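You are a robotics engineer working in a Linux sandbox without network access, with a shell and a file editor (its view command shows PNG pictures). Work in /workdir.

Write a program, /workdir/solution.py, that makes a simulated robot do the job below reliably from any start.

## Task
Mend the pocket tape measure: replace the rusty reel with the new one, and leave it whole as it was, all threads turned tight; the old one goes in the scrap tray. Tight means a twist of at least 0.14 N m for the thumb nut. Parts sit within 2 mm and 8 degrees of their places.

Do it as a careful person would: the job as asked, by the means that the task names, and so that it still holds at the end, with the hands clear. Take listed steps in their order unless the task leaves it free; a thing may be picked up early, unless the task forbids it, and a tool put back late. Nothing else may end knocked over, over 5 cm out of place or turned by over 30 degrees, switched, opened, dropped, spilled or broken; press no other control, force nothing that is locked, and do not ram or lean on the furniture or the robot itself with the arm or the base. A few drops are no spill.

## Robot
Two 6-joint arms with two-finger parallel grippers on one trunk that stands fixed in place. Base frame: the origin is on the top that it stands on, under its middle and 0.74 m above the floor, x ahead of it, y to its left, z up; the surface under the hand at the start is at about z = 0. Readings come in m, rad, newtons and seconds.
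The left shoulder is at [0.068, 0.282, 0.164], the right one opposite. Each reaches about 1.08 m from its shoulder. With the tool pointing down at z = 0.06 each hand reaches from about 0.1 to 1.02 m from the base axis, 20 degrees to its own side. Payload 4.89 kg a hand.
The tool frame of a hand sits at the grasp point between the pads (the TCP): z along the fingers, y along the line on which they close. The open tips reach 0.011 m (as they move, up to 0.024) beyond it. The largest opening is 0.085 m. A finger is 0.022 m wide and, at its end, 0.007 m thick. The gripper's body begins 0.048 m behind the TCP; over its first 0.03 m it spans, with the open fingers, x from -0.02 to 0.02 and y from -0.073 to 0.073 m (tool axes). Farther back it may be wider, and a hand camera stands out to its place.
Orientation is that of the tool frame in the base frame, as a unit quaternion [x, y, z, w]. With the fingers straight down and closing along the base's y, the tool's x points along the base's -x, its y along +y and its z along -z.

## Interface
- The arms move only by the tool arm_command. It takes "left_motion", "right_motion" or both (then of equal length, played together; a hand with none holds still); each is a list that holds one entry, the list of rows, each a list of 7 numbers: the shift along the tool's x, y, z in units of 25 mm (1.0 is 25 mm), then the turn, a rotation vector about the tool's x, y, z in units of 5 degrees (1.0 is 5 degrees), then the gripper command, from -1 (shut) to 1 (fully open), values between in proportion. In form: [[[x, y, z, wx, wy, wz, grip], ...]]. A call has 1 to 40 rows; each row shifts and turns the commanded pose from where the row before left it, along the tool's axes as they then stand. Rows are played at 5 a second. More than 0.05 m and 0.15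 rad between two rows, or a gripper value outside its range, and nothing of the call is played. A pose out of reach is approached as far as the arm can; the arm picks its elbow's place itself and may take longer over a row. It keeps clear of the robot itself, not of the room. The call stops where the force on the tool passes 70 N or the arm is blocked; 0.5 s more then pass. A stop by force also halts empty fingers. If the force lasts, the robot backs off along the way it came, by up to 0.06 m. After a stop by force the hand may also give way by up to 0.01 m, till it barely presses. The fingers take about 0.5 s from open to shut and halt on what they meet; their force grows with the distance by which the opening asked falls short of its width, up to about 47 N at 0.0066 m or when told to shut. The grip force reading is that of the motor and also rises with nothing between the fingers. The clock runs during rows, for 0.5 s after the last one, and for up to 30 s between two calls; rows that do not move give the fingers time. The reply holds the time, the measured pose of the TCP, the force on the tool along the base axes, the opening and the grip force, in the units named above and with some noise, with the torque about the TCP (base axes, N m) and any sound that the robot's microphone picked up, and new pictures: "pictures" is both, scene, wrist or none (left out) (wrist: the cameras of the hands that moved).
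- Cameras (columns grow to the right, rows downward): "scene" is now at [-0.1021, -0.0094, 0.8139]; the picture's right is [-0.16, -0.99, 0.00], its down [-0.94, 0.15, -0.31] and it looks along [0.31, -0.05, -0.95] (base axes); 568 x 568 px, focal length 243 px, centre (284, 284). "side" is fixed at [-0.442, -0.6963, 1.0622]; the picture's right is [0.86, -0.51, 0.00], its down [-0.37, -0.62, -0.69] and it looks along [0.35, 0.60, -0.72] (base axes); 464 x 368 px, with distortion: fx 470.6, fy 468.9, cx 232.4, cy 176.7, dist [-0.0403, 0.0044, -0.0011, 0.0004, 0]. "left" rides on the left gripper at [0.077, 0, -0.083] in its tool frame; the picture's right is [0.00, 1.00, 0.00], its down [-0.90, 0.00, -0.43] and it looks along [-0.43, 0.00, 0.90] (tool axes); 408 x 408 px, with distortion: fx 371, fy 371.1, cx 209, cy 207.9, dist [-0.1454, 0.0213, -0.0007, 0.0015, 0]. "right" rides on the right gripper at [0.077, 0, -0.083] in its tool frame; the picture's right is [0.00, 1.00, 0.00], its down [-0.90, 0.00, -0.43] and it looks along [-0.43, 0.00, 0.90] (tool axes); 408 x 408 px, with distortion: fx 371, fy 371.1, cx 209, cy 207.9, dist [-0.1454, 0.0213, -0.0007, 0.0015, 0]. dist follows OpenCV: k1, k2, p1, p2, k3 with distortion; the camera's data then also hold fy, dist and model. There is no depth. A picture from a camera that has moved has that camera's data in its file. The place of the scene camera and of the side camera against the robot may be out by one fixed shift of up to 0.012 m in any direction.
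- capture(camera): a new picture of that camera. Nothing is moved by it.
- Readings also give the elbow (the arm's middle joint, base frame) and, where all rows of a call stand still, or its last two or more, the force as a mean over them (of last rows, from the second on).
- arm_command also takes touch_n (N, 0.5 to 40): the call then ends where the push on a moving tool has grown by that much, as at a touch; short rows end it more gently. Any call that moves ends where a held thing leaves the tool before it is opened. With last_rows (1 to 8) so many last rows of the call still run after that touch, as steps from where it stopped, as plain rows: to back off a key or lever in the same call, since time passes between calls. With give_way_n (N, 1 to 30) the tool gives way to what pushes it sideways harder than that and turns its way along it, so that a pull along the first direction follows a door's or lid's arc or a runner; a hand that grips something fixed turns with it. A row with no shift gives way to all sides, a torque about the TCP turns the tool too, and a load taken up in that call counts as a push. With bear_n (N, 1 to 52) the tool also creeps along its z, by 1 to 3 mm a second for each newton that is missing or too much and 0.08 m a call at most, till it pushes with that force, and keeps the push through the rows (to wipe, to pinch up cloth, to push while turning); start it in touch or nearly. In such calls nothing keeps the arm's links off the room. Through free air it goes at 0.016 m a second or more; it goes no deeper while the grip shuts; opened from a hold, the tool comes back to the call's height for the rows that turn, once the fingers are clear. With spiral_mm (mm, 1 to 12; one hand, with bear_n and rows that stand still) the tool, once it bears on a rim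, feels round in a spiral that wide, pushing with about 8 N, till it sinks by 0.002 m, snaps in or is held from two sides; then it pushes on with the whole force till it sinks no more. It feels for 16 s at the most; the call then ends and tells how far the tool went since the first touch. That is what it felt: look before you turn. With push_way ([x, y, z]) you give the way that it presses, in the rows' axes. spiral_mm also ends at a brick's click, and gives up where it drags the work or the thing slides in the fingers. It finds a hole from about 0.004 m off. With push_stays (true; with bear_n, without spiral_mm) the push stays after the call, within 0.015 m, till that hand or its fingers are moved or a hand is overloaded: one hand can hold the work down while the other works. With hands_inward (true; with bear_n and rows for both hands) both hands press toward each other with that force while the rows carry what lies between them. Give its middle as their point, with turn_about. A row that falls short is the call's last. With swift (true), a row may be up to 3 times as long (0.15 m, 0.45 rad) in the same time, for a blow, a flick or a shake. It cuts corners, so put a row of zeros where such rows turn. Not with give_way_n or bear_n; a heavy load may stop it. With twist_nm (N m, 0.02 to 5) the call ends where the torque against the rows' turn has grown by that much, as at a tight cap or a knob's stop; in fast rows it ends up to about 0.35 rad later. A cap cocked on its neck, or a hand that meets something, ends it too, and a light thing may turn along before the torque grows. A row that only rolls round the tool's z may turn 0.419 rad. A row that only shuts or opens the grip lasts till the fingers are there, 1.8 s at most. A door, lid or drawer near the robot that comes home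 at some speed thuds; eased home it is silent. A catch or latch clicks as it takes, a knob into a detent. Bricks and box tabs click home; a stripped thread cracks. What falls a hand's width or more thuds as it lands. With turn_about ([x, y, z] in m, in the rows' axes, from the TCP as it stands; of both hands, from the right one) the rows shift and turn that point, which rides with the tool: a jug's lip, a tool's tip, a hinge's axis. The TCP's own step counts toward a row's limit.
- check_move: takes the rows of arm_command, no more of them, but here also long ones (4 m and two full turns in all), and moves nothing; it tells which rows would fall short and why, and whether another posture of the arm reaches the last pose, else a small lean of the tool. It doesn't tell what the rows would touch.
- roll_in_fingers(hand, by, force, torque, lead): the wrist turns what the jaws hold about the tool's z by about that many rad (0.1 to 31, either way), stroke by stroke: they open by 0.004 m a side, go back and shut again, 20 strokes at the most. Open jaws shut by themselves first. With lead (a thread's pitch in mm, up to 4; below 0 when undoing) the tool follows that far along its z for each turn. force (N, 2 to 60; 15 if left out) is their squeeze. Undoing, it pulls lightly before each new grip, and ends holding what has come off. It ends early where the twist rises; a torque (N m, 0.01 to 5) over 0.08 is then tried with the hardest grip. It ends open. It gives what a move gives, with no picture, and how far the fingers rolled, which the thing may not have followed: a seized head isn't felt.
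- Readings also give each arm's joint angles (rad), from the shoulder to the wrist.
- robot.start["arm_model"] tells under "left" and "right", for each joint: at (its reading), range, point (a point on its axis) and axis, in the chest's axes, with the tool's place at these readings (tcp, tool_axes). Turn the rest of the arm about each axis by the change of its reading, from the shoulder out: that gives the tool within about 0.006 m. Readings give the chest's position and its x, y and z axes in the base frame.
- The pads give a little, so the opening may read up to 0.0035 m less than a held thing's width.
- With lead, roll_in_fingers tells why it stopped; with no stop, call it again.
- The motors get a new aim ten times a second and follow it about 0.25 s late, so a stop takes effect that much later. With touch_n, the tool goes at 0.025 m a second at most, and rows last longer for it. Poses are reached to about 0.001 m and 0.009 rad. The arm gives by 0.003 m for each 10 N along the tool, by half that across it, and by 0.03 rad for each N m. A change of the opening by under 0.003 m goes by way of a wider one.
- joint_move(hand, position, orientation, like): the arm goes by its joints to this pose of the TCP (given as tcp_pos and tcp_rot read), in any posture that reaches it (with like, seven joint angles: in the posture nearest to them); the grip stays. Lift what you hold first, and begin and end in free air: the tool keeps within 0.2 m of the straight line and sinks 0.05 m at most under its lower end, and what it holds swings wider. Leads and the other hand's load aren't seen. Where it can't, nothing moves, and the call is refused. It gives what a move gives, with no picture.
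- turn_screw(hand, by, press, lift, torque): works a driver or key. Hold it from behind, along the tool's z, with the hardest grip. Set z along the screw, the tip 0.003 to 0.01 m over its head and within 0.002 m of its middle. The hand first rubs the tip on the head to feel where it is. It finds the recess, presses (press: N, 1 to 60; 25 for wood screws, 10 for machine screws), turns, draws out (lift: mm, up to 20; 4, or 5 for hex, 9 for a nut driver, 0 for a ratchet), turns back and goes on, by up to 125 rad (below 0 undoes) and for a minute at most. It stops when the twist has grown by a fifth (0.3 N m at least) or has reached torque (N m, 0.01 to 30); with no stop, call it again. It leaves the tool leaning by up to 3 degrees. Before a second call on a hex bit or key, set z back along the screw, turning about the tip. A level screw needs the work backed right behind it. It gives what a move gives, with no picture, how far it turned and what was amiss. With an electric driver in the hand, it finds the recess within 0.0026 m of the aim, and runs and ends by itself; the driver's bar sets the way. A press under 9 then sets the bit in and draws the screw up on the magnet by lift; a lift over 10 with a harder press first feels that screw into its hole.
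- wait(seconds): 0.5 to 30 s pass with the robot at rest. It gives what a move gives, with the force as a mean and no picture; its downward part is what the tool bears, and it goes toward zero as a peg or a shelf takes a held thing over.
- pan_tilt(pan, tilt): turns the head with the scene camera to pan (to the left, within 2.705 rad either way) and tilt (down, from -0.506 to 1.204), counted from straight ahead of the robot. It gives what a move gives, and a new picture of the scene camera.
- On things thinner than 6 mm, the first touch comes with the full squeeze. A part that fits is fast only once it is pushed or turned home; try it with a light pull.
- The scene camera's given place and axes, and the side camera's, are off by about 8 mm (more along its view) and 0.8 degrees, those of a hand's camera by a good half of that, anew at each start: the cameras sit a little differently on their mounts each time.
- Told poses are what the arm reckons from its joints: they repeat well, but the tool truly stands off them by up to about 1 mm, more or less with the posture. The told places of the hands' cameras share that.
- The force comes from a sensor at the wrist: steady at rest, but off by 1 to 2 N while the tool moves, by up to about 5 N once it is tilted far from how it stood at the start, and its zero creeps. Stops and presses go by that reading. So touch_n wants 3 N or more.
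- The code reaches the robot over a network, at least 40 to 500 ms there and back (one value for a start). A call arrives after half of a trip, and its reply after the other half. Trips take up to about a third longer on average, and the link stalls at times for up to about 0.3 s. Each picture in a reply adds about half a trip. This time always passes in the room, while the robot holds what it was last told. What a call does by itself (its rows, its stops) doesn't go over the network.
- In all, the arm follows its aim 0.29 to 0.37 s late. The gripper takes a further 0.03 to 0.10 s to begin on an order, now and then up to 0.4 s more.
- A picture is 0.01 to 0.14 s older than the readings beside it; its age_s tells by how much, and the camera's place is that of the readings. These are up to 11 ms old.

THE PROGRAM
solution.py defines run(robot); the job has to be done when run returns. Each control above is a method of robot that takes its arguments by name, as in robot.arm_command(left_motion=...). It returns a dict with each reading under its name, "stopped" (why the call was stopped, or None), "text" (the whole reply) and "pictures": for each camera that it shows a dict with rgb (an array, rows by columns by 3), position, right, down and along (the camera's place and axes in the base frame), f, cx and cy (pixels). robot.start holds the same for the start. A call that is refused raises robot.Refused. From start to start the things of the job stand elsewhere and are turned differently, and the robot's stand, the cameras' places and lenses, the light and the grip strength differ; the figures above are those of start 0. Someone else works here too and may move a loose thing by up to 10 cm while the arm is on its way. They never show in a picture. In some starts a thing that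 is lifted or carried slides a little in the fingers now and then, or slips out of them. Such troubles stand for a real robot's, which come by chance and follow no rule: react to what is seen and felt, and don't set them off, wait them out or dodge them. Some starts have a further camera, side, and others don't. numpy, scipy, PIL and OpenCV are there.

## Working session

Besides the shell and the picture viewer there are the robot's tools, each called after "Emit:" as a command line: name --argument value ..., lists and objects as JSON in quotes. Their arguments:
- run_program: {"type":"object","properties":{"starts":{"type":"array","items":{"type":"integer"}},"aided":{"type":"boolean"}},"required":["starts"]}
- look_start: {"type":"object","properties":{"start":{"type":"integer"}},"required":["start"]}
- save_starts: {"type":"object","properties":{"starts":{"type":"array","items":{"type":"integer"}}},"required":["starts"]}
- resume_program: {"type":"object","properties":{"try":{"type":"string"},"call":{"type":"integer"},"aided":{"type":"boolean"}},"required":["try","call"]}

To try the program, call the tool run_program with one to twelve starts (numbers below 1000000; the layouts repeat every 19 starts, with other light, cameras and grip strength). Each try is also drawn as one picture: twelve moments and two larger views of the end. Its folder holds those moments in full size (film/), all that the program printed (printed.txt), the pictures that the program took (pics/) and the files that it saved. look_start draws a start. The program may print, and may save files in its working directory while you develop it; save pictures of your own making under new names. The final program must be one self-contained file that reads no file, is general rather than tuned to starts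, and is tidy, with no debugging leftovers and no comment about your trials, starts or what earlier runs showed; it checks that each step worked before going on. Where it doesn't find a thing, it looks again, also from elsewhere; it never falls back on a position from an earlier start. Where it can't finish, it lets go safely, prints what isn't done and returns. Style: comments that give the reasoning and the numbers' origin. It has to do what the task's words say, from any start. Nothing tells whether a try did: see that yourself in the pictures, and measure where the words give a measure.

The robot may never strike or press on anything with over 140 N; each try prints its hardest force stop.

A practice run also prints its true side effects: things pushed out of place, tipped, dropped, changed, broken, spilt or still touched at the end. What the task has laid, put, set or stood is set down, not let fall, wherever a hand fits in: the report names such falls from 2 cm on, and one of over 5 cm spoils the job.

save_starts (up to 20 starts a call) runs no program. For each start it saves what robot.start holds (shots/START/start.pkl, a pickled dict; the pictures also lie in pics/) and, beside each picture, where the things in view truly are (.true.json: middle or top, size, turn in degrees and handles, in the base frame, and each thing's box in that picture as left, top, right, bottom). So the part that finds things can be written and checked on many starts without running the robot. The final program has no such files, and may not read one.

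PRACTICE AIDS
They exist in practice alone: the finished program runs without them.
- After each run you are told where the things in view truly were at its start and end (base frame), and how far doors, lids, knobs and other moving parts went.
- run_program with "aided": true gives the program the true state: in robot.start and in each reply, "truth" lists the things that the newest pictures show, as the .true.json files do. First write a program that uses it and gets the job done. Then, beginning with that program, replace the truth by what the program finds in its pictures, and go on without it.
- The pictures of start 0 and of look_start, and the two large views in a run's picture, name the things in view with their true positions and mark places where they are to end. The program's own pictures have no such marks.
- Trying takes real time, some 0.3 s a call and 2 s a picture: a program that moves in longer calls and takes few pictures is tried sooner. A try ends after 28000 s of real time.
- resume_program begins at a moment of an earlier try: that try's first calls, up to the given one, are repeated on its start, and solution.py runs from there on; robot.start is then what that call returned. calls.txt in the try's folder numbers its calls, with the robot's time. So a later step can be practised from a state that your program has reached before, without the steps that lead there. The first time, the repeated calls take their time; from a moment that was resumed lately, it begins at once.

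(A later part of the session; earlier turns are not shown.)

```bash
cd /workdir; cat src/c_vision.py
```

```text
# --------------------------------------------------------------------------------------
# Seeing. A place is (x, y, z of the foot, yaw, tilt about x, tilt about y). A part's frame
# has its origin on the post's axis and x along the tape's tail. Sizes are measured in
# rectified pictures of the hand cameras.
# --------------------------------------------------------------------------------------

X, Y, Z, YAW, TILT_X, TILT_Y = range(6)

POST_TOP, CASE_FLOOR, CASE_RIM, CASE_LIP = 0.034, 0.003, 0.011, 0.0133
COVER_HEIGHT, REEL_HEIGHT, NUT_HEIGHT = 0.014, 0.018, 0.011
NUT_SEAT = CASE_RIM + COVER_HEIGHT
TRAY_FLOOR, TRAY_RIM = 0.004, 0.026
# Case and cover: a round of 20 degree facets that runs out into a square corner.
SHELL = np.r_[0.0287 * unit(rad(np.arange(30.0, 271, 20)))[:, :2], [[0.0307, -0.0287], [0.0307, 0.0035]]]
TAIL = np.array([[0.016, -0.0234], [0.034, -0.0234], [0.034, -0.0218], [0.016, -0.0218]])


def circle(radius, count=48):
    normals = unit(np.linspace(0, 2 * np.pi, count, endpoint=False))
    return radius * normals, normals


def polygon(corners, spacing=0.003):
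    """Points along a counter-clockwise outline, away from its corners, with outward normals."""
    corners = np.c_[corners, np.zeros(len(corners))]
    points, normals = [], []
    for a, b in zip(corners, np.roll(corners, -1, 0)):
        length = np.linalg.norm(b - a)
        for t in np.linspace(0, 1, int(length / spacing) + 2)[1:-1]:
            points.append(a + t * (b - a))
            normals.append(np.cross(b - a, UP) / length)
    return np.array(points), np.array(normals)


def inside(outline, wall=0.0):
    """The outline moved in by wall, and seen as the edge of a hole."""
    points, normals = outline
    return points - wall * normals, -normals


def at_heights(points, *heights):
    return np.concatenate([points + z * UP for z in heights])


# What the mast covers in a picture: its plate, its foot and its pole.
MAST_SOLIDS = [np.array([[x, y, z] for x in (-0.11, 0.078) for y in (-0.028, 0.028) for z in (0.088, 0.112)]),
               at_heights(circle(0.052, 12)[0], 0, 0.04),
               np.concatenate([circle(0.022, 6)[0] + end for end in MAST[0][:2]])]


def corner_of(outline):
    return outline[0][np.linalg.norm(outline[0], axis=1) > 0.032]


@dataclass
class Look:
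    """How a part shows from above."""
    top: float      # the height over its foot at which the rings are laid
    rings: list     # (colour, inner radius, outer radius, wanted there or not): these find it
    marks: tuple    # (colour, points) that lie off its round body: these tell its yaw
    edges: list     # (outline, low z, high z, shade that falls across it): these measure it

    @property
    def radius(self):
        return max(outer for _, _, outer, wanted in self.rings if wanted)

    @property
    def main_edge(self):
        """The look with only the round edge on its top, which needs no yaw."""
        return Look(self.top, self.rings, self.marks, self.edges[:1])


def cover_look(foot):
    top = foot + COVER_HEIGHT
    return Look(top, [("label", 0.0145, 0.021, True), ("dark", 0.0245, 0.0275, True)],
                ("black", at_heights(corner_of(inside(polygon(SHELL), 0.002)), top)),
                [(circle(0.0232, 72), top, top, "bright"), (polygon(SHELL), top - 0.0039, top, "cool")])


TAIL_MARKS = at_heights(polygon(TAIL, 0.002)[0], 0.006, 0.01, 0.015)
CASE_MARKS = ("yellow", at_heights(corner_of(inside(polygon(SHELL), 0.0015)), 0.008, CASE_RIM))
CASE_EDGE = (polygon(SHELL), 0.0018, 0.0113, "orange")
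REEL_TOP = CASE_FLOOR + REEL_HEIGHT
HUB = circle(0.0143)
NEW_RINGS = [("yellow", 0.016, 0.021, True), ("pale", 0.006, 0.009, True), ("pale", 0.009, 0.0125, True)]
RUSTY_RINGS = [("rust", 0.016, 0.021, True), ("grey", 0.006, 0.012, True)]

COVER, CLOSED_CASE = cover_look(0), cover_look(CASE_RIM)
NEW_REEL = Look(REEL_HEIGHT, NEW_RINGS, ("yellow", TAIL_MARKS),
                [(HUB, REEL_HEIGHT, REEL_HEIGHT, "blue"), (circle(0.0225), 0.0024, 0.0167, "orange"),
                 (polygon(TAIL, 0.001), 0.0034, 0.0163, "orange")])
RUSTY_REEL = Look(REEL_HEIGHT, RUSTY_RINGS, ("rust", TAIL_MARKS),
                  [(inside(HUB), REEL_HEIGHT, REEL_HEIGHT, "reddish")])
EMPTY_CASE = Look(0.008, [("yellow", 0.0245, 0.0285, True), ("black", 0.008, 0.018, True)], CASE_MARKS,
                  [(inside(polygon(SHELL), 0.003), CASE_FLOOR, CASE_LIP, "orange"), CASE_EDGE])
RUSTY_IN_CASE = Look(REEL_TOP, RUSTY_RINGS, CASE_MARKS, [(inside(HUB), REEL_TOP, REEL_TOP, "reddish"), CASE_EDGE])
NEW_IN_CASE = Look(REEL_TOP, NEW_RINGS, CASE_MARKS, [(HUB, REEL_TOP, REEL_TOP, "blue"), CASE_EDGE])
NUT = Look(NUT_HEIGHT, [("grey", 0.004, 0.009, True), ("bare", 0.019, 0.025, True)], None,
           [(circle(0.0096), NUT_HEIGHT, NUT_HEIGHT, "steel dull"),
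            (inside(circle(0.003, 20)), NUT_HEIGHT, NUT_HEIGHT, "steel")])
# A nut that fell may lie on anything, or on its knurled side.
FALLEN_NUT = Look(NUT_HEIGHT, [("dark", 0, 0.002, True), ("grey", 0.004, 0.009, True), ("black", 0.004, 0.009, False)],
                  None, NUT.edges)
NUT_ON_SIDE = Look(0.019, [("grey", 0, 0.005, True), ("black", 0, 0.005, False), ("grey", 0.014, 0.018, False)], None, [])
SCRAP_TRAY = Look(0.015, [("red", 0.03, 0.06, True), ("red", 0.06, 0.075, True), ("red", 0.095, 0.11, False)],
                  None, [])


def ramp(value, none, full):
    return np.clip((value - none) / (full - none), 0, 1)


def table_colour(rgb):
    """The commonest colour near that of the wood; dividing by it cancels light and colour cast."""
    pixels = rgb[::4, ::4].reshape(-1, 3)
    hues, hue = np.log(pixels[:, :2] / pixels[:, 1:]), np.array([0.21, 0.37])
    colour = np.array([135.0, 110.0, 76.0])
    for reach in (0.15, 0.1, 0.07, 0.07):
        near = np.linalg.norm(hues - hue, axis=1) < reach
        if near.mean() > 0.03:
            hue, colour = np.median(hues[near], 0), np.median(pixels[near], 0)
    return colour


class View:
    """One picture of a hand's camera."""

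    def __init__(self, hand, picture=None):
        self.hand = hand
        self.picture = picture or hand.robot.capture(camera=hand.name)["pictures"][hand.name]
        self.tcp, self.tool = hand.position, hand.axes
        rgb = cv2.GaussianBlur(self.picture["rgb"].astype(np.float32), (0, 0), 0.8) + 4
        wood = table_colour(rgb)
        r, g, b = np.moveaxis(rgb / wood.astype(np.float32), -1, 0)
        # Against the wood at 0: yellow and orange 0.45 to 0.8, anything colourless -0.3 to -0.5.
        yellowness = 1 - b / g
        # Against the wood at 0: orange 0.13, rust 0.25, the red tray 0.6.
        redness = 1 - g / r
        yellow = ramp(yellowness, 0.25, 0.45) * ramp(redness, 0.45, 0.35)
        glare = ramp(r, 1.1, 1.35) * ramp(yellowness, -0.2, 0) * ramp(redness, 0.45, 0.35)
        self.maps = {
            "yellow": yellow,
            "label": np.maximum(yellow, glare),
            "rust": ramp(redness, 0.12, 0.2) * ramp(redness, 0.5, 0.4) * ramp(yellowness, 0.4, 0.3),
            "red": ramp(redness, 0.35, 0.48),
            "grey": ramp(yellowness, -0.08, -0.22) * ramp(redness, 0.15, 0.05),
            "dark": ramp(r, 0.85, 0.45),
            "black": ramp(r, 0.85, 0.55) * ramp(yellowness, 0.1, -0.15),
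            "pale": ramp(r, 0.8, 1.1) * ramp(yellowness, 0.1, -0.15),
            "bare": ramp(abs(yellowness - 0.04), 0.26, 0.18) * ramp(abs(redness - 0.02), 0.16, 0.11),
            # Edges are measured in plain sums of channels, which blur does not shift.
            "orange": r - b, "blue": b / 2, "reddish": 3 * (r - g), "cool": b - r * wood[0] / wood[2],
            "steel": 2 * b - r, "bright": r, "dull": -r,
            "seen": np.ones_like(r)}
        width = hand.width
        for side in (-1, 1):
            self.hide(self.tcp + np.array([[x, side * y, z] for x in (-0.0125, 0.0125) for y, z in (
                (width / 2 - 0.001, tip_reach(width) + 0.001), (width / 2 + 0.01, tip_reach(width) + 0.001),
                (width / 2 - 0.001, -0.02), (width / 2 + 0.03, -0.02))]) @ self.tool.T)
        for solid in MAST_SOLIDS:
            self.hide(solid)

    def frame(self, fix=None):
        """The camera's place and axes, corrected by a shift and a turn in its own axes."""
        fix = self.hand.camera_fix if fix is None else fix
        told = np.array([self.picture[axis] for axis in ("right", "down", "along")]).T
        return self.picture["position"] + told @ fix[:3], told @ Rotation.from_rotvec(fix[3:]).as_matrix()

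    def project(self, points, fix=None):
        origin, axes = self.frame(fix)
        x, y, depth = np.moveaxis((points - origin) @ axes, -1, 0)
        depth = np.maximum(depth, 1e-4)
        x, y = x / depth, y / depth
        k1, k2, p1, p2, k3 = self.picture.get("dist", np.zeros(5))
        r2 = np.minimum(x * x + y * y, 1)       # the lens model only holds inside the picture
        radial = 1 + r2 * (k1 + r2 * (k2 + r2 * k3))
        xy, xx, yy = np.clip([x * y, x * x, y * y], -1, 1)
        x, y = x * radial + 2 * p1 * xy + p2 * (r2 + 2 * xx), y * radial + 2 * p2 * xy + p1 * (r2 + 2 * yy)
        f = self.picture["f"]
        return np.stack([f * x + self.picture["cx"], self.picture.get("fy", f) * y + self.picture["cy"]], -1)

    def hide(self, corners):
        """Take what a solid covers as not seen. Points between its corners stand in for those behind the camera."""
        origin, axes = self.frame()
        points = np.linspace(corners[:, None], corners, 9).reshape(-1, 3)
        points = points[(points - origin) @ axes[:, 2] > 0.01]
        if len(points):
            hull = cv2.convexHull(np.clip(self.project(points), -5000, 5000).astype(np.int32))
            cv2.fillConvexPoly(self.maps["seen"], hull, 0)

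    def read(self, name, pixels):
        return map_coordinates(self.maps[name], [pixels[..., 1], pixels[..., 0]], order=1)

    def sample(self, name, points):
        pixels = self.project(points)
        return self.read(name, pixels) * self.read("seen", pixels)


def tilt_of(place):
    return Rotation.from_rotvec([place[TILT_X], place[TILT_Y], 0])


def axes_of(place):
    return tilt_of(place).as_matrix() @ spin(place[YAW])


def to_base(points, place):
    return points @ axes_of(place).T + place[:3]


def ground(centre, half, cell, z=0.0):
    steps = np.arange(-half, half + cell / 2, cell)
    x, y = np.meshgrid(centre[0] + steps, centre[1] + steps, indexing="ij")
    return np.stack([x, y, np.full_like(x, z)], -1)


def ring_kernel(inner, outer, cell):
    radius = np.linalg.norm(ground((0, 0), cell * np.ceil(outer / cell), cell), axis=-1)
    kernel = ((radius >= inner) & (radius <= outer)).astype(np.float32)
    return kernel / kernel.sum()


def detect(views, look, foot, centre, half, taken=(), witnesses=1):
    """The likeliest place of a part within half of centre, and its score (0 to 1).

    Only what truly lies at that height falls on the same spot in all views. A spot that fewer
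    views show than there should be witnesses scores less.
    """
    cell, rim = max(0.001, half / 300), max(ring[2] for ring in look.rings)
    grid = ground(centre, half + rim, cell, foot + look.top)
    total, shown, table = 0, 0, 0
    for view in views:
        pixels = view.project(grid)
        score = seen = view.read("seen", pixels)
        for colour, inner, outer, wanted in look.rings:
            share = cv2.filter2D(view.read(colour, pixels) * seen, -1, ring_kernel(inner, outer, cell))
            score = score * (share if wanted else 1 - share)
        total, shown = total + score, shown + seen
        table = np.maximum(table, view.read("bare", pixels) * seen)
    score = total / np.maximum(shown, witnesses) * (abs(grid[..., :2] - centre[:2]).max(-1) <= half)
    if half > 0.2:      # a wide search also sees the floor, where no wood of the table is near
        score *= ramp(cv2.filter2D(table, -1, ring_kernel(0.05, 0.12, cell)), 0.1, 0.3)
    for other in taken:
        score[np.linalg.norm(grid[..., :2] - other[:2], axis=-1) < 0.03] = 0
    best = grid.reshape(-1, 3)[score.argmax()]
    peak = (score >= 0.9 * score.max()) & (np.linalg.norm(grid - best, axis=-1) < 0.02)
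    return np.r_[grid[peak].mean(0)[:2], foot, 0, 0, 0], float(score.max())


def find_yaw(views, look, place):
    yaws = rad(np.arange(0.0, 360, 2))
    colour, marks = look.marks
    points = np.array([marks @ spin(yaw).T for yaw in yaws]) @ tilt_of(place).as_matrix().T + place[:3]
    score = sum(view.sample(colour, points).mean(1) for view in views)
    peak = (score >= 0.85 * score.max()) & (abs(wrap(yaws - yaws[score.argmax()])) < 0.3)
    return np.angle(np.exp(1j * yaws[peak]).sum())


def match_edges(view, look, place, fix, reach):
    """For the points of a part's silhouettes: where the picture has an edge within reach (pixels)."""
    eye, axes = view.frame(fix)[0], axes_of(place)
    offsets = np.arange(-reach - 0.5, reach + 0.6, 0.25)
    matches = []
    for (points, normals), low, high, shades in look.edges:
        outward = normals @ axes.T
        # A wall that faces the camera ends at its foot, one that faces away at its top.
        facing = ((eye - to_base(points, place)) * outward).sum(1) > 0
        points = points + np.where(facing, low, high)[:, None] * UP
        spots = to_base(points, place)
        pixels = view.project(spots, fix)
        tangent = view.project(spots + 0.001 * np.cross(axes[:, 2], outward), fix) - pixels
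        across = tangent[:, ::-1] * [-1, 1] / np.linalg.norm(tangent, axis=1)[:, None]
        across *= np.sign(((view.project(spots + 0.001 * outward, fix) - pixels) * across).sum(1))[:, None]
        line = pixels[:, None] + offsets[:, None] * across[:, None]
        fall = np.max([view.read(shade, line - 0.5 * across[:, None]) - view.read(shade, line + 0.5 * across[:, None])
                       for shade in shades.split()], 0)
        best = fall.argmax(1)
        near = np.maximum(fall - 0.75 * fall.max(1)[:, None], 1e-9) * (abs(offsets - offsets[best, None]) < 1.5)
        found = pixels + across * ((near @ offsets) / near.sum(1))[:, None]
        weight = ramp(fall.max(1), 0.02, 0.1) * (abs(offsets[best]) <= reach)
        seen = view.read("seen", line).min(1) > 0.99
        matches.append([values[seen] for values in (points, found, across, weight)])
    return [np.concatenate(values) for values in zip(*matches)]


def fit(views, look, place, free, reaches=(6, 3, 2), with_camera=False):
    """Move the part's edges onto those in the views. Returns its place and the share that agree.

    with_camera also finds the camera's place on its mount, and keeps it.
    """
    if not look.edges:
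        return place, 0.0
    free = list(free) + (list(range(6, 12)) if with_camera else [])
    values = np.r_[place, views[0].hand.camera_fix]
    # Lengths in m and angles in rad that would be no surprise; they only hold what the edges leave open.
    usual = np.array([0.02, 0.02, 0.02, 0.5, 0.5, 0.5, 0.008, 0.008, 0.012, 0.01, 0.01, 0.01])[free]
    first = np.r_[place, np.zeros(6)][free]

    def misses(trial):
        values[free] = trial
        return np.concatenate([((view.project(to_base(points, values), values[6:]) - found) * across).sum(1)
                               for view, (points, found, across, _) in zip(views, matches)])

    for reach in reaches:
        matches = [match_edges(view, look, values, values[6:], reach) for view in views]
        weights = np.concatenate([match[3] for match in matches])
        if weights.sum() < 10:
            return place, 0.0
        result = least_squares(lambda trial: np.r_[misses(trial) * weights, (trial - first) / usual],
                               values[free], loss="cauchy", f_scale=reach / 5, x_scale=usual)
        agree = float(((abs(misses(result.x)) < 0.9) * weights).mean())
    if with_camera:
        views[0].hand.camera_fix = values[6:].copy()
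    return values[:6].copy(), agree


def measure(views, look, place, free=(X, Y, YAW)):
    """From a rough place to a fine one."""
    if look.marks is None:
        return fit(views, look, place, [axis for axis in free if axis != YAW])
    place = place.copy()
    for _ in range(2):
        place[YAW] = find_yaw(views, look, place)
        place, agree = fit(views, look, place, free)
    return place, agree


def find_askew(views, look, centre, taken):
    """A part that may lie at any height and tilt, in views from several sides, and how sure that is (0 to 1)."""
    found = [detect(views, look, foot, centre, 0.1, taken, len(views) - 1) for foot in np.arange(0, 0.04, 0.004)]
    found.sort(key=lambda f: -f[1])
    rough, score = found[0]
    if look is NUT_ON_SIDE:
        # The knurls run along the axis, so the brightness changes across it and nowhere else.
        patch = ground(rough, 0.004, 0.0004, rough[Z] + look.top)
        slopes = [np.gradient(view.sample("bright", patch)) for view in views]
        doubled = np.concatenate([(along_x + 1j * along_y).ravel() ** 2 for along_x, along_y in slopes])
        rough[YAW] = np.angle(-doubled.sum()) / 2
        return rough, ramp(score, 0.4, 0.7) * abs(doubled.sum()) / (abs(doubled).sum() + 1e-9)
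    # A fit only finds a tilt that is near the one it begins with, and a tilt blurs the height.
    best = (rough, 0.0)
    for rough, score in found[:5]:
        for tilt in np.r_[[[0, 0]], 0.45 * circle(1, 6)[0][:, :2]]:
            if best[1] < 0.7 and score > 0.12:
                place = np.r_[rough[:4], tilt]
                place[:3] += rough[:3] + look.top * UP - to_base(look.top * UP, place)
                best = max(best, fit(views, look.main_edge if look.marks else look, place, (X, Y, Z, TILT_X, TILT_Y),
                                     (10, 8, 6, 4, 3, 2)), key=lambda f: f[1])
    return measure(views, look, best[0], range(6)) if best[1] else best


def calibrate(views, look, place):
    """Find how the camera sits on its mount from several views of one part at a known height."""
    hand = views[0].hand
    before, hand.camera_fix = hand.camera_fix, np.zeros(6)
    place = place.copy()
    place[YAW] = find_yaw(views, look, place) if look.marks else 0
    place, _ = fit(views, look.main_edge, place, (X, Y), (20, 12, 8, 5, 3), with_camera=True)
    place, _ = measure(views, look, place)
    place, agree = fit(views, look, place, (X, Y, YAW), (3, 2), with_camera=True)
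    if agree < 0.45:
        hand.camera_fix = before
    return agree >= 0.45


def share(views, colour, points):
    """How much of what is seen of these points has that colour."""
    return (sum(view.sample(colour, points).sum() for view in views)
            / (sum(view.sample("seen", points).sum() for view in views) + 1e-6))


def disc(place, inner, outer, z=0.0):
    points = ground(place, outer, 0.002, z).reshape(-1, 3)
    radius = np.linalg.norm(points[:, :2] - place[:2], axis=1)
    return points[(radius >= inner) & (radius <= outer)]


def around(look, place):
    """Points just outside a part."""
    return disc(place, look.radius + 0.005, look.radius + 0.015)


def floor_under(views, look, place):
    """The height of what a part lies on: the table or a tray, told by the colour around it."""
    points = around(look, place)
    in_tray = share(views, "grey", points) + share(views, "red", points) > share(views, "bare", points)
    return TRAY_FLOOR if in_tray else 0.0


def nut_shows(view, place):
    """The side of the nut that faces the camera is black; without it the label shows there."""
    points, normals = circle(0.0098)
    toward = view.frame()[0] - place[:3]
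    facing = normals @ toward > 0.6 * np.linalg.norm(toward[:2])
    return share([view], "dark", at_heights(points[facing], NUT_SEAT + 0.007, NUT_SEAT + 0.009) + place[:3]) > 0.4


def leaflet_corners(leaflet):
    half_width, half_depth, height = LEAFLET + 0.005
    return to_base(np.array([[x, y, z] for x in (-half_width, half_width) for y, z in (
        (-half_depth, 0), (half_depth, 0), (half_depth, height))]), np.r_[leaflet[:2], 0, leaflet[2], 0, 0])


def find_leaflet(views):
    """The leaflet's foot is a straight step from wood to paper, with printed paper rising behind it.

    Its sloping sides show steps too, but those do not fall on one line of the table in all views.
    """
    half_width, half_depth, height = LEAFLET
    cell = 0.004
    grid = ground((0, 0), 0.552, cell)
    maps = [np.stack([view.sample(name, grid) for view in views], -1).astype(np.float32)
            for name in ("blue", "bare", "seen")]
    face = np.array([[x, (2 * t - 1) * half_depth, t * height]
                     for x in np.linspace(-0.2, 0.2, 21) for t in np.linspace(0.05, 0.6, 12)])
    middle, best = (len(grid) - 1) / 2, (0.15, None)
    for yaw in rad(np.arange(-180.0, 180, 1.5)):
        # Rows of the turned maps run along the leaflet's x, columns along its y.
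        turn = cv2.getRotationMatrix2D((middle, middle), -np.degrees(yaw), 1)
        blue, bare, known = (cv2.warpAffine(image, turn, image.shape[:2]) for image in maps)
        step = ramp(np.roll(blue, -2, 1) - np.roll(blue, 1, 1), 0.03, 0.2) * np.roll(bare, 3, 1)
        votes = (step - 0.4) * (np.roll(known, -2, 1) * np.roll(known, 1, 1) > 0.99)
        votes = cv2.blur(votes.sum(-1).astype(np.float32), (1, int(2 * half_width / cell)))
        row, column = np.unravel_index(votes.argmax(), votes.shape)
        place = np.r_[spin(yaw) @ [(row - middle) * cell, (column - middle) * cell + half_depth, 0], yaw, 0, 0]
        paper, ink = (share(views, colour, to_base(face, place)) for colour in ("pale", "dark"))
        score = votes.max() * ramp(paper, 0.15, 0.4) * ramp(ink, 0.03, 0.15) * ramp(paper + ink, 0.5, 0.8)
        if score > best[0]:
            best = (score, place[[X, Y, YAW]])
    return best[1]
```

```bash
cd /workdir; sed -n 1,480p src/d_job.py
```

```text
# --------------------------------------------------------------------------------------
# Handling the parts.
# --------------------------------------------------------------------------------------

@dataclass
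class Grip:
    """How a part is held from above."""
    height: float       # of the TCP over the part's foot
    width: float        # what the opening then reads
    opening: float      # to pass over it
    turns: np.ndarray   # tool yaws against the part's that suit, the best first
    radius: float       # of the part with all that stands out
    lean: float = 0.0   # of the hand against the part's axis


ANY_TURN = rad(np.arange(0.0, 360, 15))
# The fingertips stay 4 mm over the nut's foot.
NUT_GRIP = Grip(0.0285, 0.0192, 0.034, ANY_TURN, 0.012)
# The nut topples off its side from 30 degrees on, and off its face from 60. The hand can lean 48 degrees
# away from its camera and 28 toward it; the radius is the room that it then needs.
TOPPLE = rad(-48)
LYING_NUT_GRIP = Grip(0.030, 0.0192, 0.034, rad([0, 180, 90, 270]), 0.04)
UPTURNED_NUT_GRIP = Grip(0.0285, 0.0192, 0.034, ANY_TURN, 0.04, rad(28))
# Pairs of facets face each other at these yaws.
COVER_GRIP = Grip(0.024, 0.0575, 0.074, rad([-50, -30, 130, 150, -10, 170, -70, 110, -90, 90]), 0.043)
# The fingertips stay over the case's lip, and these yaws keep them off the tail.
REEL_GRIP = Grip(0.0338, 0.0445, 0.062, rad([-50, -35, -65, -20, -85, 130, 145, 115, 160, 95, -5, 175]), 0.048)
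BY_NUT = Grip(NUT_SEAT + NUT_GRIP.height, 0.0192, 0.034, ANY_TURN, 0.048)
BY_POST = Grip(0.052, 0.005, 0.025, ANY_TURN, 0.048)

LOOK_OPENING = 0.074        # the fingers are out of the camera's way
CAMERA_OUT, CAMERA_UP = 0.077, 0.083
CARRY = 0.04                # a carried part's foot: just over the post, so a slip is a short fall
STAND_BACK = 0.05           # from this far behind its goal the camera sees past what is carried
# Where the right hand surveys from, as (x, y, yaw); the left hand mirrors it.
SURVEY = [(0.2, -0.2, -90), (0.22, 0.08, -90), (0.22, 0.2, 0), (0.22, -0.12, 0)]


class Part:
    def __init__(self, name, looks, grip=None):
        self.name, self.looks, self.grip = name, looks, grip
        self.look = looks[0]
        self.place = None       # where it was last seen or put
        self.apart = False      # it lies by itself, not on the case
        self.blocked = []       # tool yaws at which the fingers did not get down to it
        self.facing = None      # where its top looks, if it was laid on its side

    def shunned(self, yaws):
        """1 for a yaw that brings the fingers down where they were blocked, 0 for one square to that."""
        return sum(np.cos(yaws - yaw) ** 4 for yaw in self.blocked)


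def distance(a, b):
    return float(np.linalg.norm(np.subtract(a[:2], b[:2])))


def longest_run(yaws, clear):
    runs = [run for run in np.split(np.arange(len(yaws)), np.flatnonzero(np.diff(clear.astype(int))) + 1)
            if clear[run[0]]]
    return yaws[max(runs, key=len)] if runs else yaws[:0]


def backed_off(state):
    """Drawn back along the fingers, until they are clear of the part."""
    return np.r_[state[:3] - 0.045 * tool_axes(state)[:, 2], state[3:]]


def stand_back(state, foot=0.0):
    """Where a load waits before it goes to this state, at which its foot is at that height."""
    return pose(state[:3] - STAND_BACK * unit(state[3]), state[2] - foot + CARRY, *state[3:])


class Bench:
    """The table with its loose things, and one hand at a time that looks at them and moves them."""

    def __init__(self, robot):
        self.hands = make_hands(robot)
        self.hand = self.hands[1]
        self.case = Part("tape measure", [CLOSED_CASE], BY_NUT)
        self.nut = Part("thumb nut", [NUT], NUT_GRIP)
        self.cover = Part("cover", [COVER], COVER_GRIP)
        self.rusty = Part("rusty reel", [RUSTY_REEL], REEL_GRIP)
        self.new = Part("new reel", [NEW_REEL], REEL_GRIP)
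        self.tray = Part("scrap tray", [SCRAP_TRAY])
        self.case.apart = self.new.apart = True
        self.table = ground((0.15, 0), 0.4, 0.005)
        self.bare = None        # where the table was seen bare
        self.views = []         # the last ones from close by
        self.held, self.held_at = None, None
        self.fallen = None      # a part that may not lie flat

    def use(self, hand):
        if hand is not self.hand:
            self.hand.park()
            self.hand = hand
            hand.to_gate()

    def others(self, part):
        return [other for other in (self.case, self.nut, self.cover, self.rusty, self.new)
                if other not in (part, self.fallen) and other.apart and other.place is not None]

    # ---- looking
    def hide_leaflet(self, view):
        if self.hand.leaflet is not None and view.tcp[2] > 0.1:
            view.hide(leaflet_corners(self.hand.leaflet))
        return view

    def survey(self):
        """Views of all the table from high up; they also tell where the leaflet stands and what is bare."""
        hand, views = self.hand, []
        hand.opening = FULL_OPENING
        if hand.state[2] < TRAVEL_Z - 0.01:
            hand.to_gate()
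        for x, y, yaw in SURVEY:
            xy = (x, -hand.side * y)
            yaws = hand.yaws(xy, rad(1))
            hand.travel(pose(xy, TRAVEL_Z, yaws[abs(wrap(yaws + hand.side * rad(yaw))).argmin()]), TRAVEL_Z)
            views.append(View(hand))
        if hand.leaflet is None:
            hand.leaflet = hand.other.leaflet = find_leaflet(views)
        views = [self.hide_leaflet(view) for view in views]
        self.bare = np.max([view.sample("bare", self.table) for view in views], 0)
        return views

    def viewpoints(self, xy, lowest, radius):
        """The lowest states from which the camera sees past the mast within radius of xy, at one height and slant."""
        hand, along = self.hand, np.linspace(0, 0.75, 12)[:, None]
        for z in [z for z in (HOVER_Z, 0.11, 0.15, 0.21, 0.27, TRAVEL_Z) if z >= lowest]:
            best = []
            for slant in rad([28, 15, 38]):
                ahead = CAMERA_OUT - (z + CAMERA_UP - 0.015) * np.tan(slant)
                states = np.array([pose(xy[:2] - ahead * unit(yaw)[:2], z, yaw) for yaw in hand.yaws(xy, rad(10))])
                eyes = states[:, :3] + CAMERA_OUT * unit(states[:, 3]) + CAMERA_UP * UP
                sight = eyes + along[..., None] * ([*xy[:2], 0.015] - eyes)
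                free = np.min([segment_distance(sight, np.array(a), np.array(b)) - r - along * radius
                               for a, b, r in MAST], (0, 1))
                states = states[(hand.clearance(states, LOOK_OPENING) > 0.004) & (free > 0.006)]
                best = states if len(states) > len(best) + 6 or not len(best) else best
            if len(best) >= 4:
                return best
        raise Trouble(f"the {hand.name} hand has no view of {np.round(xy[:2], 2)}")

    def look_from(self, state):
        self.hand.opening = LOOK_OPENING
        self.hand.travel(state)
        return self.hide_leaflet(View(self.hand))

    def look(self, xy, lowest=HOVER_Z, turn=0.0, radius=0.02):
        """A view of xy, from about the present yaw or from one that differs by turn."""
        states = self.viewpoints(xy, lowest, radius)
        return self.look_from(states[abs(abs(states[:, 3] - self.hand.state[3]) - turn).argmin()])

    def walk_round(self, states):
        """Four views spread over these viewpoints, from the nearer end on."""
        states = states[np.linspace(0.1 * len(states), 0.9 * len(states) - 1, 4).astype(int)]
        first, last = abs(states[[0, -1], 3] - self.hand.state[3])
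        return [self.look_from(state) for state in (states if first < last else states[::-1])]

    def rough(self, views, part, centre, half, wrong=()):
        """(score, look, place) for each way in which the part may show, the likeliest first."""
        taken = [other.place for other in self.others(part)] + list(wrong) if part.grip else []
        found = [(look, *detect(views, look, 0.0, centre, half, taken)) for look in part.looks]
        return sorted(((score, look, place) for look, place, score in found if score > 0.2), key=lambda f: -f[0])

    def calibrate(self, view, part, look, place):
        """Walk the camera round a part to learn how the camera sits, if that promises to tell much more
        than is known: a large part and a wide arc tell most. Says whether it did."""
        hand, states = self.hand, self.viewpoints(place, HOVER_Z, part.grip.radius)
        worth = look.radius * min(np.ptp(states[:, 3]), rad(200))
        if worth < 1.25 * hand.calibration:
            return False
        views = [view, *self.walk_round(states), self.look(place, states[0, 2] + 0.06, rad(60), part.grip.radius)]
        found = [detect([view], look, place[Z], place, 0.03) for view in views]
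        if (np.median([score for _, score in found]) > 0.3
                and calibrate(views, look, np.median([place for place, _ in found], 0))):
            hand.calibration = worth
        return True

    def close_look(self, part, turn):
        """Measure the part near where it is thought to be, following it if it lies off to a side."""
        walked = False
        for _ in range(4):
            view = self.look(part.place, HOVER_Z, turn, part.grip.radius)
            found = self.rough([view], part, part.place, 0.14)
            if not found:
                return False
            for _, look, place in found:
                place[Z] = 0.0 if part is self.case else floor_under([view], look, place)
            if not walked and distance(found[0][2], part.place) < 0.03 and self.calibrate(view, part, *found[0][1:]):
                if not self.hand.calibration:
                    return False
                walked, turn = True, 0.0
                continue
            fits = [(*measure([view], look, detect([view], look, place[Z], place, 0.02)[0]), look, score)
                    for score, look, place in found]
            place, agree, look, score = max(fits, key=lambda f: f[1] + 0.3 * f[3])
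            if agree < 0.4:
                place = found[0][2]
            moved = distance(place, part.place)
            if agree < 0.4 and moved < 0.025:
                return False
            part.place, turn = place, 0.0
            if moved < 0.025:
                part.look, self.views = look, [view]
                return True
        return False

    def look_round(self, part):
        """Measure a part that may lie askew or on top of another, following it if it lies off to a side."""
        # The hub of a reel is much like the nut, and the case shows the parts that are in it.
        taken = [other.place for other in self.others(part)
                 if part is self.case or part is self.nut and other.grip is REEL_GRIP]
        for _ in range(2):
            self.views = self.walk_round(self.viewpoints(part.place, 0.11, part.grip.radius))
            place, sure, look = max([(*find_askew(self.views, look, part.place, taken), look) for look in part.looks],
                                    key=lambda f: f[1])
            if sure < 0.53:
                return False
            moved, part.place, part.look = distance(place, part.place), place, look
            if moved < 0.04:
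                return True
        return False

    def locate(self, part):
        """Find a part exactly. Where it is not where it was, search ever wider, with both hands."""
        last, wrong = part.place, []
        for search in ("close", "close", "near", "near", "survey", "again", "other hand", "again"):
            if search == "other hand":
                self.use(self.hand.other)
                wrong = []
            if search == "near" and last is not None:
                found = self.rough([self.look(last, 0.21, rad(100))], part, last, 0.19, wrong)
            elif search in ("survey", "other hand", "again"):
                views = views if search == "again" else self.survey()
                found = self.rough(views, part, (0.12, 0), 0.42, wrong)
            else:
                found = [(1, None, last)] if last is not None else []
            if found:
                part.place = found[0][2]
                if self.look_round(part) if part is self.fallen else self.close_look(part, rad(70) if wrong else 0.0):
                    return
                wrong.append(found[0][2] if search != "close" else np.full(2, np.inf))
        part.place, self.fallen = last, self.fallen or part
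        raise Trouble(f"the {part.name} was not found")

    def locate_tray(self):
        """The tray is too large for a close view, and a few mm are of no matter."""
        for search in ("near", "near", "survey", "other hand"):
            if search == "other hand":
                self.use(self.hand.other)
            if search == "near" and self.tray.place is not None:
                found = self.rough([self.look(self.tray.place, 0.21)], self.tray, self.tray.place, 0.19)
            else:
                found = self.rough(self.survey(), self.tray, (0.12, 0), 0.42)
            if found:
                settled = self.tray.place is not None and distance(found[0][2], self.tray.place) < 0.03
                self.tray.place = found[0][2]
                if settled or search != "near":
                    return
        raise Trouble("the scrap tray was not found")

    # ---- choosing
    def room(self, hand, xy):
        """The share of all yaws at which the hand can work at xy and look at it past a load."""
        states = np.array([pose(xy, COVER_GRIP.height, yaw) for yaw in hand.yaws(xy, rad(20))])
        behind = hand.clearance([stand_back(state) for state in states], 0.06, hand.other.park_state())
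        return float(((hand.column_clearance(states, LOOK_OPENING) > 0.002) & (behind > 0.002)).mean())

    def suits(self, part, spot):
        return True

    def free_spot(self, part, near, hands):
        """A bare spot, clear of the other parts, that is close to near and roomy for all these hands."""
        # Up to 15 mm of a tray's shiny side mirror the wood.
        radius = max(part.grip.radius, 0.025) + 0.015
        free = cv2.filter2D(self.bare, -1, ring_kernel(0, radius, 0.005), borderType=cv2.BORDER_CONSTANT) > 0.99
        spots = self.table[::3, ::3][free[::3, ::3]]
        for other in self.others(part) + [self.tray] * (self.tray.place is not None):
            apart = radius + (other.grip.radius + 0.008 if other.grip else 0.082)
            spots = spots[np.linalg.norm(spots[:, :2] - other.place[:2], axis=1) > apart]
        best = (-np.inf, None)
        for spot in sorted(spots, key=lambda spot: distance(spot, near)):
            cost = 2 * distance(spot, near)
            if 0.85 - cost <= best[0]:
                break
            room = min(self.room(hand, spot) for hand in hands)
            if room > 0.2 and min(room, 0.85) - cost > best[0] and self.suits(part, spot):
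                best = (min(room, 0.85) - cost, spot)
        if best[1] is None:
            raise Trouble(f"no free spot for the {part.name}")
        return best[1]

    def grip_states(self, hand, grip, place, turns, lean):
        """The states that hold a part at place, and the clearance of each."""
        yaws = hand.in_range(turns, place)
        reach = tip_reach(grip.width)
        # A leaning hand keeps its fingertips where they were, and a little higher for their lower corner.
        tip = place[:3] + (grip.height - reach + 0.005 * abs(np.sin(lean))) * UP
        states = np.array([pose(tip, tip[2], yaw, lean) for yaw in yaws])
        states[:, :3] -= reach * tool_axes(states)[..., 2]
        return states, hand.column_clearance(states, grip.opening)

    def way(self, hand, part, goal, lean=0.0):
        """The best pair of states to take a part and to put it at goal (x, y, z and perhaps yaw), or None."""
        grip, free_yaw = part.grip, len(goal) == 3
        takes, take_room = self.grip_states(hand, grip, part.place, part.place[YAW] + grip.turns, lean)
        puts, put_room = self.grip_states(hand, grip, goal, ANY_TURN if free_yaw else goal[YAW] + grip.turns, lean)
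        if part is not self.case:
            behind = [stand_back(state, goal[Z]) for state in puts]
            put_room = np.minimum(put_room, hand.clearance(behind, grip.width, hand.other.park_state()))
        # What blocked the fingers may be the mast or the leaflet, nearer than was thought.
        take_room -= 0.003 * len(part.blocked)
        room = np.minimum(take_room[:, None], put_room)
        if not free_yaw:
            room[~np.eye(len(room), dtype=bool)] = -1
        rank = 0 if grip.turns is ANY_TURN else np.arange(len(takes))[:, None]
        turning = abs(takes[:, 3:4] - puts[:, 3]) + abs(takes[:, 3:4] - hand.state[3])
        merit = np.minimum(room, 0.015) - 0.001 * rank - 0.0004 * turning - 0.03 * part.shunned(takes[:, 3:4])
        merit = np.where(room > 0, merit, -np.inf)
        take, put = np.unravel_index(merit.argmax(), merit.shape)
        return (takes[take], puts[put]) if room[take, put] > 0 else None

    # ---- taking and putting
    def held_place(self, tcp=None, yaw=None):
        """Where the held part is, by the measured pose or for a given one."""
        tcp = self.hand.position if tcp is None else tcp
        yaw = self.hand.unwrapped_yaw(self.hand.axes) if yaw is None else yaw
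        return np.r_[tcp + spin(yaw) @ self.held_at[:3], yaw + self.held_at[YAW], 0, 0]

    def note_held(self, place):
        yaw = self.hand.unwrapped_yaw(self.hand.axes)
        self.held_at = np.r_[spin(-yaw) @ (place[:3] - self.hand.position), wrap(place[YAW] - yaw)]

    def take(self, part, state):
        """Close the fingers on a part, and see how it sits in them while its height is still known."""
        hand, grip = self.hand, part.grip
        hand.opening = grip.opening
        hand.travel(pose(state, max(state[2] + 0.02, HOVER_Z), *state[3:]))
        stopped = hand.run(hand.line(state, 0.004) + hand.still(), touch_n=5)
        if stopped or np.linalg.norm(hand.position - state[:3]) > 0.002:
            part.blocked.append(state[3])
            raise Trouble(f"the fingers did not get down to the {part.name}")
        hand.fingers(0)
        if abs(hand.width - grip.width) > 0.004:
            raise Trouble(f"the grip on the {part.name} failed")
        place, agree = fit([View(hand)], part.look, part.place, (X, Y, YAW), (12, 6, 3, 2))
        self.held, hand.load, part.blocked = part, grip.radius, []
        self.note_held(place if agree > 0.3 else part.place)
        if part.place[Z] == 0:
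            self.bare[np.linalg.norm(self.table - part.place[:3], axis=-1) < part.look.radius + 0.01] = 1

    def lift(self, foot=CARRY):
        """Straight up and slowly, as the part may have to slide off the post."""
        self.hand.rise(foot - self.held_at[Z], 0.006)
        if not self.hand.holding:
            raise Trouble(f"the {self.held.name} slipped out")

    def state_for(self, goal, put):
        """The state near put that brings the held part, as it sits in the fingers, to goal."""
        yaw = put[3] if len(goal) == 3 else put[3] + wrap(goal[YAW] - self.held_at[YAW] - put[3])
        return np.r_[goal[:3] - spin(yaw) @ self.held_at[:3], yaw, put[4:]]

    def carry(self, state):
        """To above this state, with the load at its carrying height."""
        height = CARRY - self.held_at[Z]
        self.hand.travel(pose(state, height, *state[3:]), height)

    def view_past_load(self, state):
        """Look at the goal from behind it, and check that the load still sits as it was taken."""
        part = self.held
        self.carry(stand_back(state))
        view, expected = View(self.hand), self.held_place()
        place, agree = fit([view], part.look, expected, (X, Y, YAW), (10, 6, 3, 2))
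        firm = agree > 0.25 and distance(place, expected) < 0.001
        if firm:
            self.note_held(place)
        outline = np.c_[SHELL, np.zeros(len(SHELL))] if part is self.cover else circle(part.grip.width / 2 + 0.002, 16)[0]
        if part.grip is REEL_GRIP:
            outline = np.r_[outline, [[0.039, -0.02, 0], [0.039, -0.031, 0]]]
        view.hide(to_base(at_heights(1.04 * outline, -0.002, part.look.top + 0.001), place))
        return view, firm

    def let_go(self):
        hand, part = self.hand, self.held
        hand.unload()
        part.place = self.held_place()
        hand.fingers(part.grip.opening)
        self.held, hand.load = None, 0.0
        hand.rise(HOVER_Z)

    def set_down(self, state):
        """Lower the load until it rests, so that it does not fall; a part that slid rests sooner."""
        hand = self.hand
        self.carry(state)
        touched = hand.feel_down(state[2] + 0.006, state[2] - 0.005)
        if not hand.holding:
            raise Trouble(f"the {self.held.name} slipped out")
        if not touched or hand.position[2] > state[2] + 0.012:
            raise Trouble(f"the {self.held.name} did not come to rest where it should")
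        self.let_go()

    def lay_aside(self, near, hands=None, lean=None):
        """Put the load on a free spot, after a look that it is still free."""
        hand, part, lean = self.hand, self.held, self.hand.state[4] if lean is None else lean
        for _ in range(6):
            spot = self.free_spot(part, near, hands or [hand])
            puts, room = self.grip_states(hand, part.grip, spot, ANY_TURN, lean)
            room = np.minimum(room, hand.clearance([stand_back(state) for state in puts]))
            if room.max() > 0:
                merit = np.minimum(room, 0.01) - 0.001 * abs(puts[:, 3] - hand.state[3]) - (room <= 0)
                state = self.state_for(spot, puts[merit.argmax()])
                view, _ = self.view_past_load(state)
                if share([view], "bare", disc(spot, 0, part.grip.radius + 0.005)) > 0.85:
                    part.apart = True
                    return self.set_down(state)
            self.bare[np.linalg.norm(self.table - spot, axis=-1) < 0.01] = 0
        raise Trouble(f"no free spot for the {part.name}")

    def move_aside(self, part, near, hands=None, refresh=None):
        """Move a part to a free spot with whichever hand can take it, leaning if it must."""
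        for lean in rad([0, 15, -15, 28, -28]):
            for hand in (self.hand, self.hand.other):
                if self.way(hand, part, self.free_spot(part, near, hands or [hand]), lean):
                    if hand is not self.hand:
                        self.use(hand)
                        (refresh or self.locate)(part)
                    way = self.way(self.hand, part, self.free_spot(part, near, hands or [self.hand]), lean)
                    if way:
                        self.take(part, way[0])
                        self.lift()
                        return self.lay_aside(near, hands)
        raise Trouble(f"neither hand can take the {part.name}")

    def fetch(self, part, goal):
        """Take a loose part so that it can be put at goal, handing it on by the table if need be."""
        for _ in range(4):
            self.locate(part)
            way = self.way(self.hand, part, goal)
            if way:
                self.take(part, way[0])
                self.lift()
                return way[1]
            if self.way(self.hand.other, part, goal):
                self.use(self.hand.other)
            else:
                self.move_aside(part, self.case.place, self.hands)
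        raise Trouble(f"the {part.name} cannot be brought where it belongs")

    # ---- after a fall
    def seen_free(self, points):
        """The share of these points through which some view shows the bare table."""
        return np.max([view.sample("bare", points) for view in self.views], 0).mean()

    def askew_way(self, part):
        """The best state to take a part with the hand as askew as it is, or as there is room for, or None."""
        hand, grip, place, best = self.hand, part.grip, part.place, (-np.inf, None)
        reach, outer = tip_reach(grip.width), grip.opening / 2 + FINGER_THICKNESS
        path = np.array([[x, y, reach] for x in np.linspace(-0.5, 0.5, 8) * FINGER_WIDTH
                         for y in np.linspace(grip.width / 2 + 0.004, outer, 5)])
        for follow, upright, aside in product((1, 0.6, 0.3, 0), hand.in_range(place[YAW] + grip.turns, place),
                                              (0, -0.004, 0.004)):
            axes = tilt_of(follow * place).as_matrix() @ tool_axes(pose((0, 0), 0, upright, grip.lean))
            yaw, lean, bank = wrap(Rotation.from_matrix(axes).as_euler("ZYX") - [upright, 0, np.pi])
            tip = to_base((grip.height - reach) * UP, place) + aside * unit(upright)
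            corner = tip[2] - abs(axes[2, :2]) @ [FINGER_WIDTH / 2, outer]
            state = raised(np.r_[tip - reach * axes[:, 2], upright + yaw, lean, bank], max(0.002 - corner, 0))
            room = hand.clearance([state, backed_off(state)], grip.opening, hand.other.park_state()).min()
            free = sum(ramp(self.seen_free(state[:3] + path * [1, side, 1] @ axes.T), 0.85, 1) for side in (1, -1))
            amiss = np.linalg.norm(place[TILT_X:]) * (1 - follow) + 0.5 * abs(bank) + 15 * abs(aside)
            if part.look is NUT_ON_SIDE:    # held by its faces it can only be moved, not toppled
                amiss += 0.2 * abs(np.sin(upright - place[YAW]))
                amiss += part.facing is not None and np.cos(upright - part.facing) < 0.7
            merit = 20 * min(room, 0.01) + 0.3 * free - amiss - part.shunned(state[3])
            if room > 0 and merit > best[0]:
                best = (merit, state)
        return best[1]

    def pick_out(self, part, state):
        """Take a part out of an awkward place and lay it on the free table: flat, or the nut a quarter turn on."""
        hand, grip, on_side = self.hand, part.grip, part.look is NUT_ON_SIDE
```

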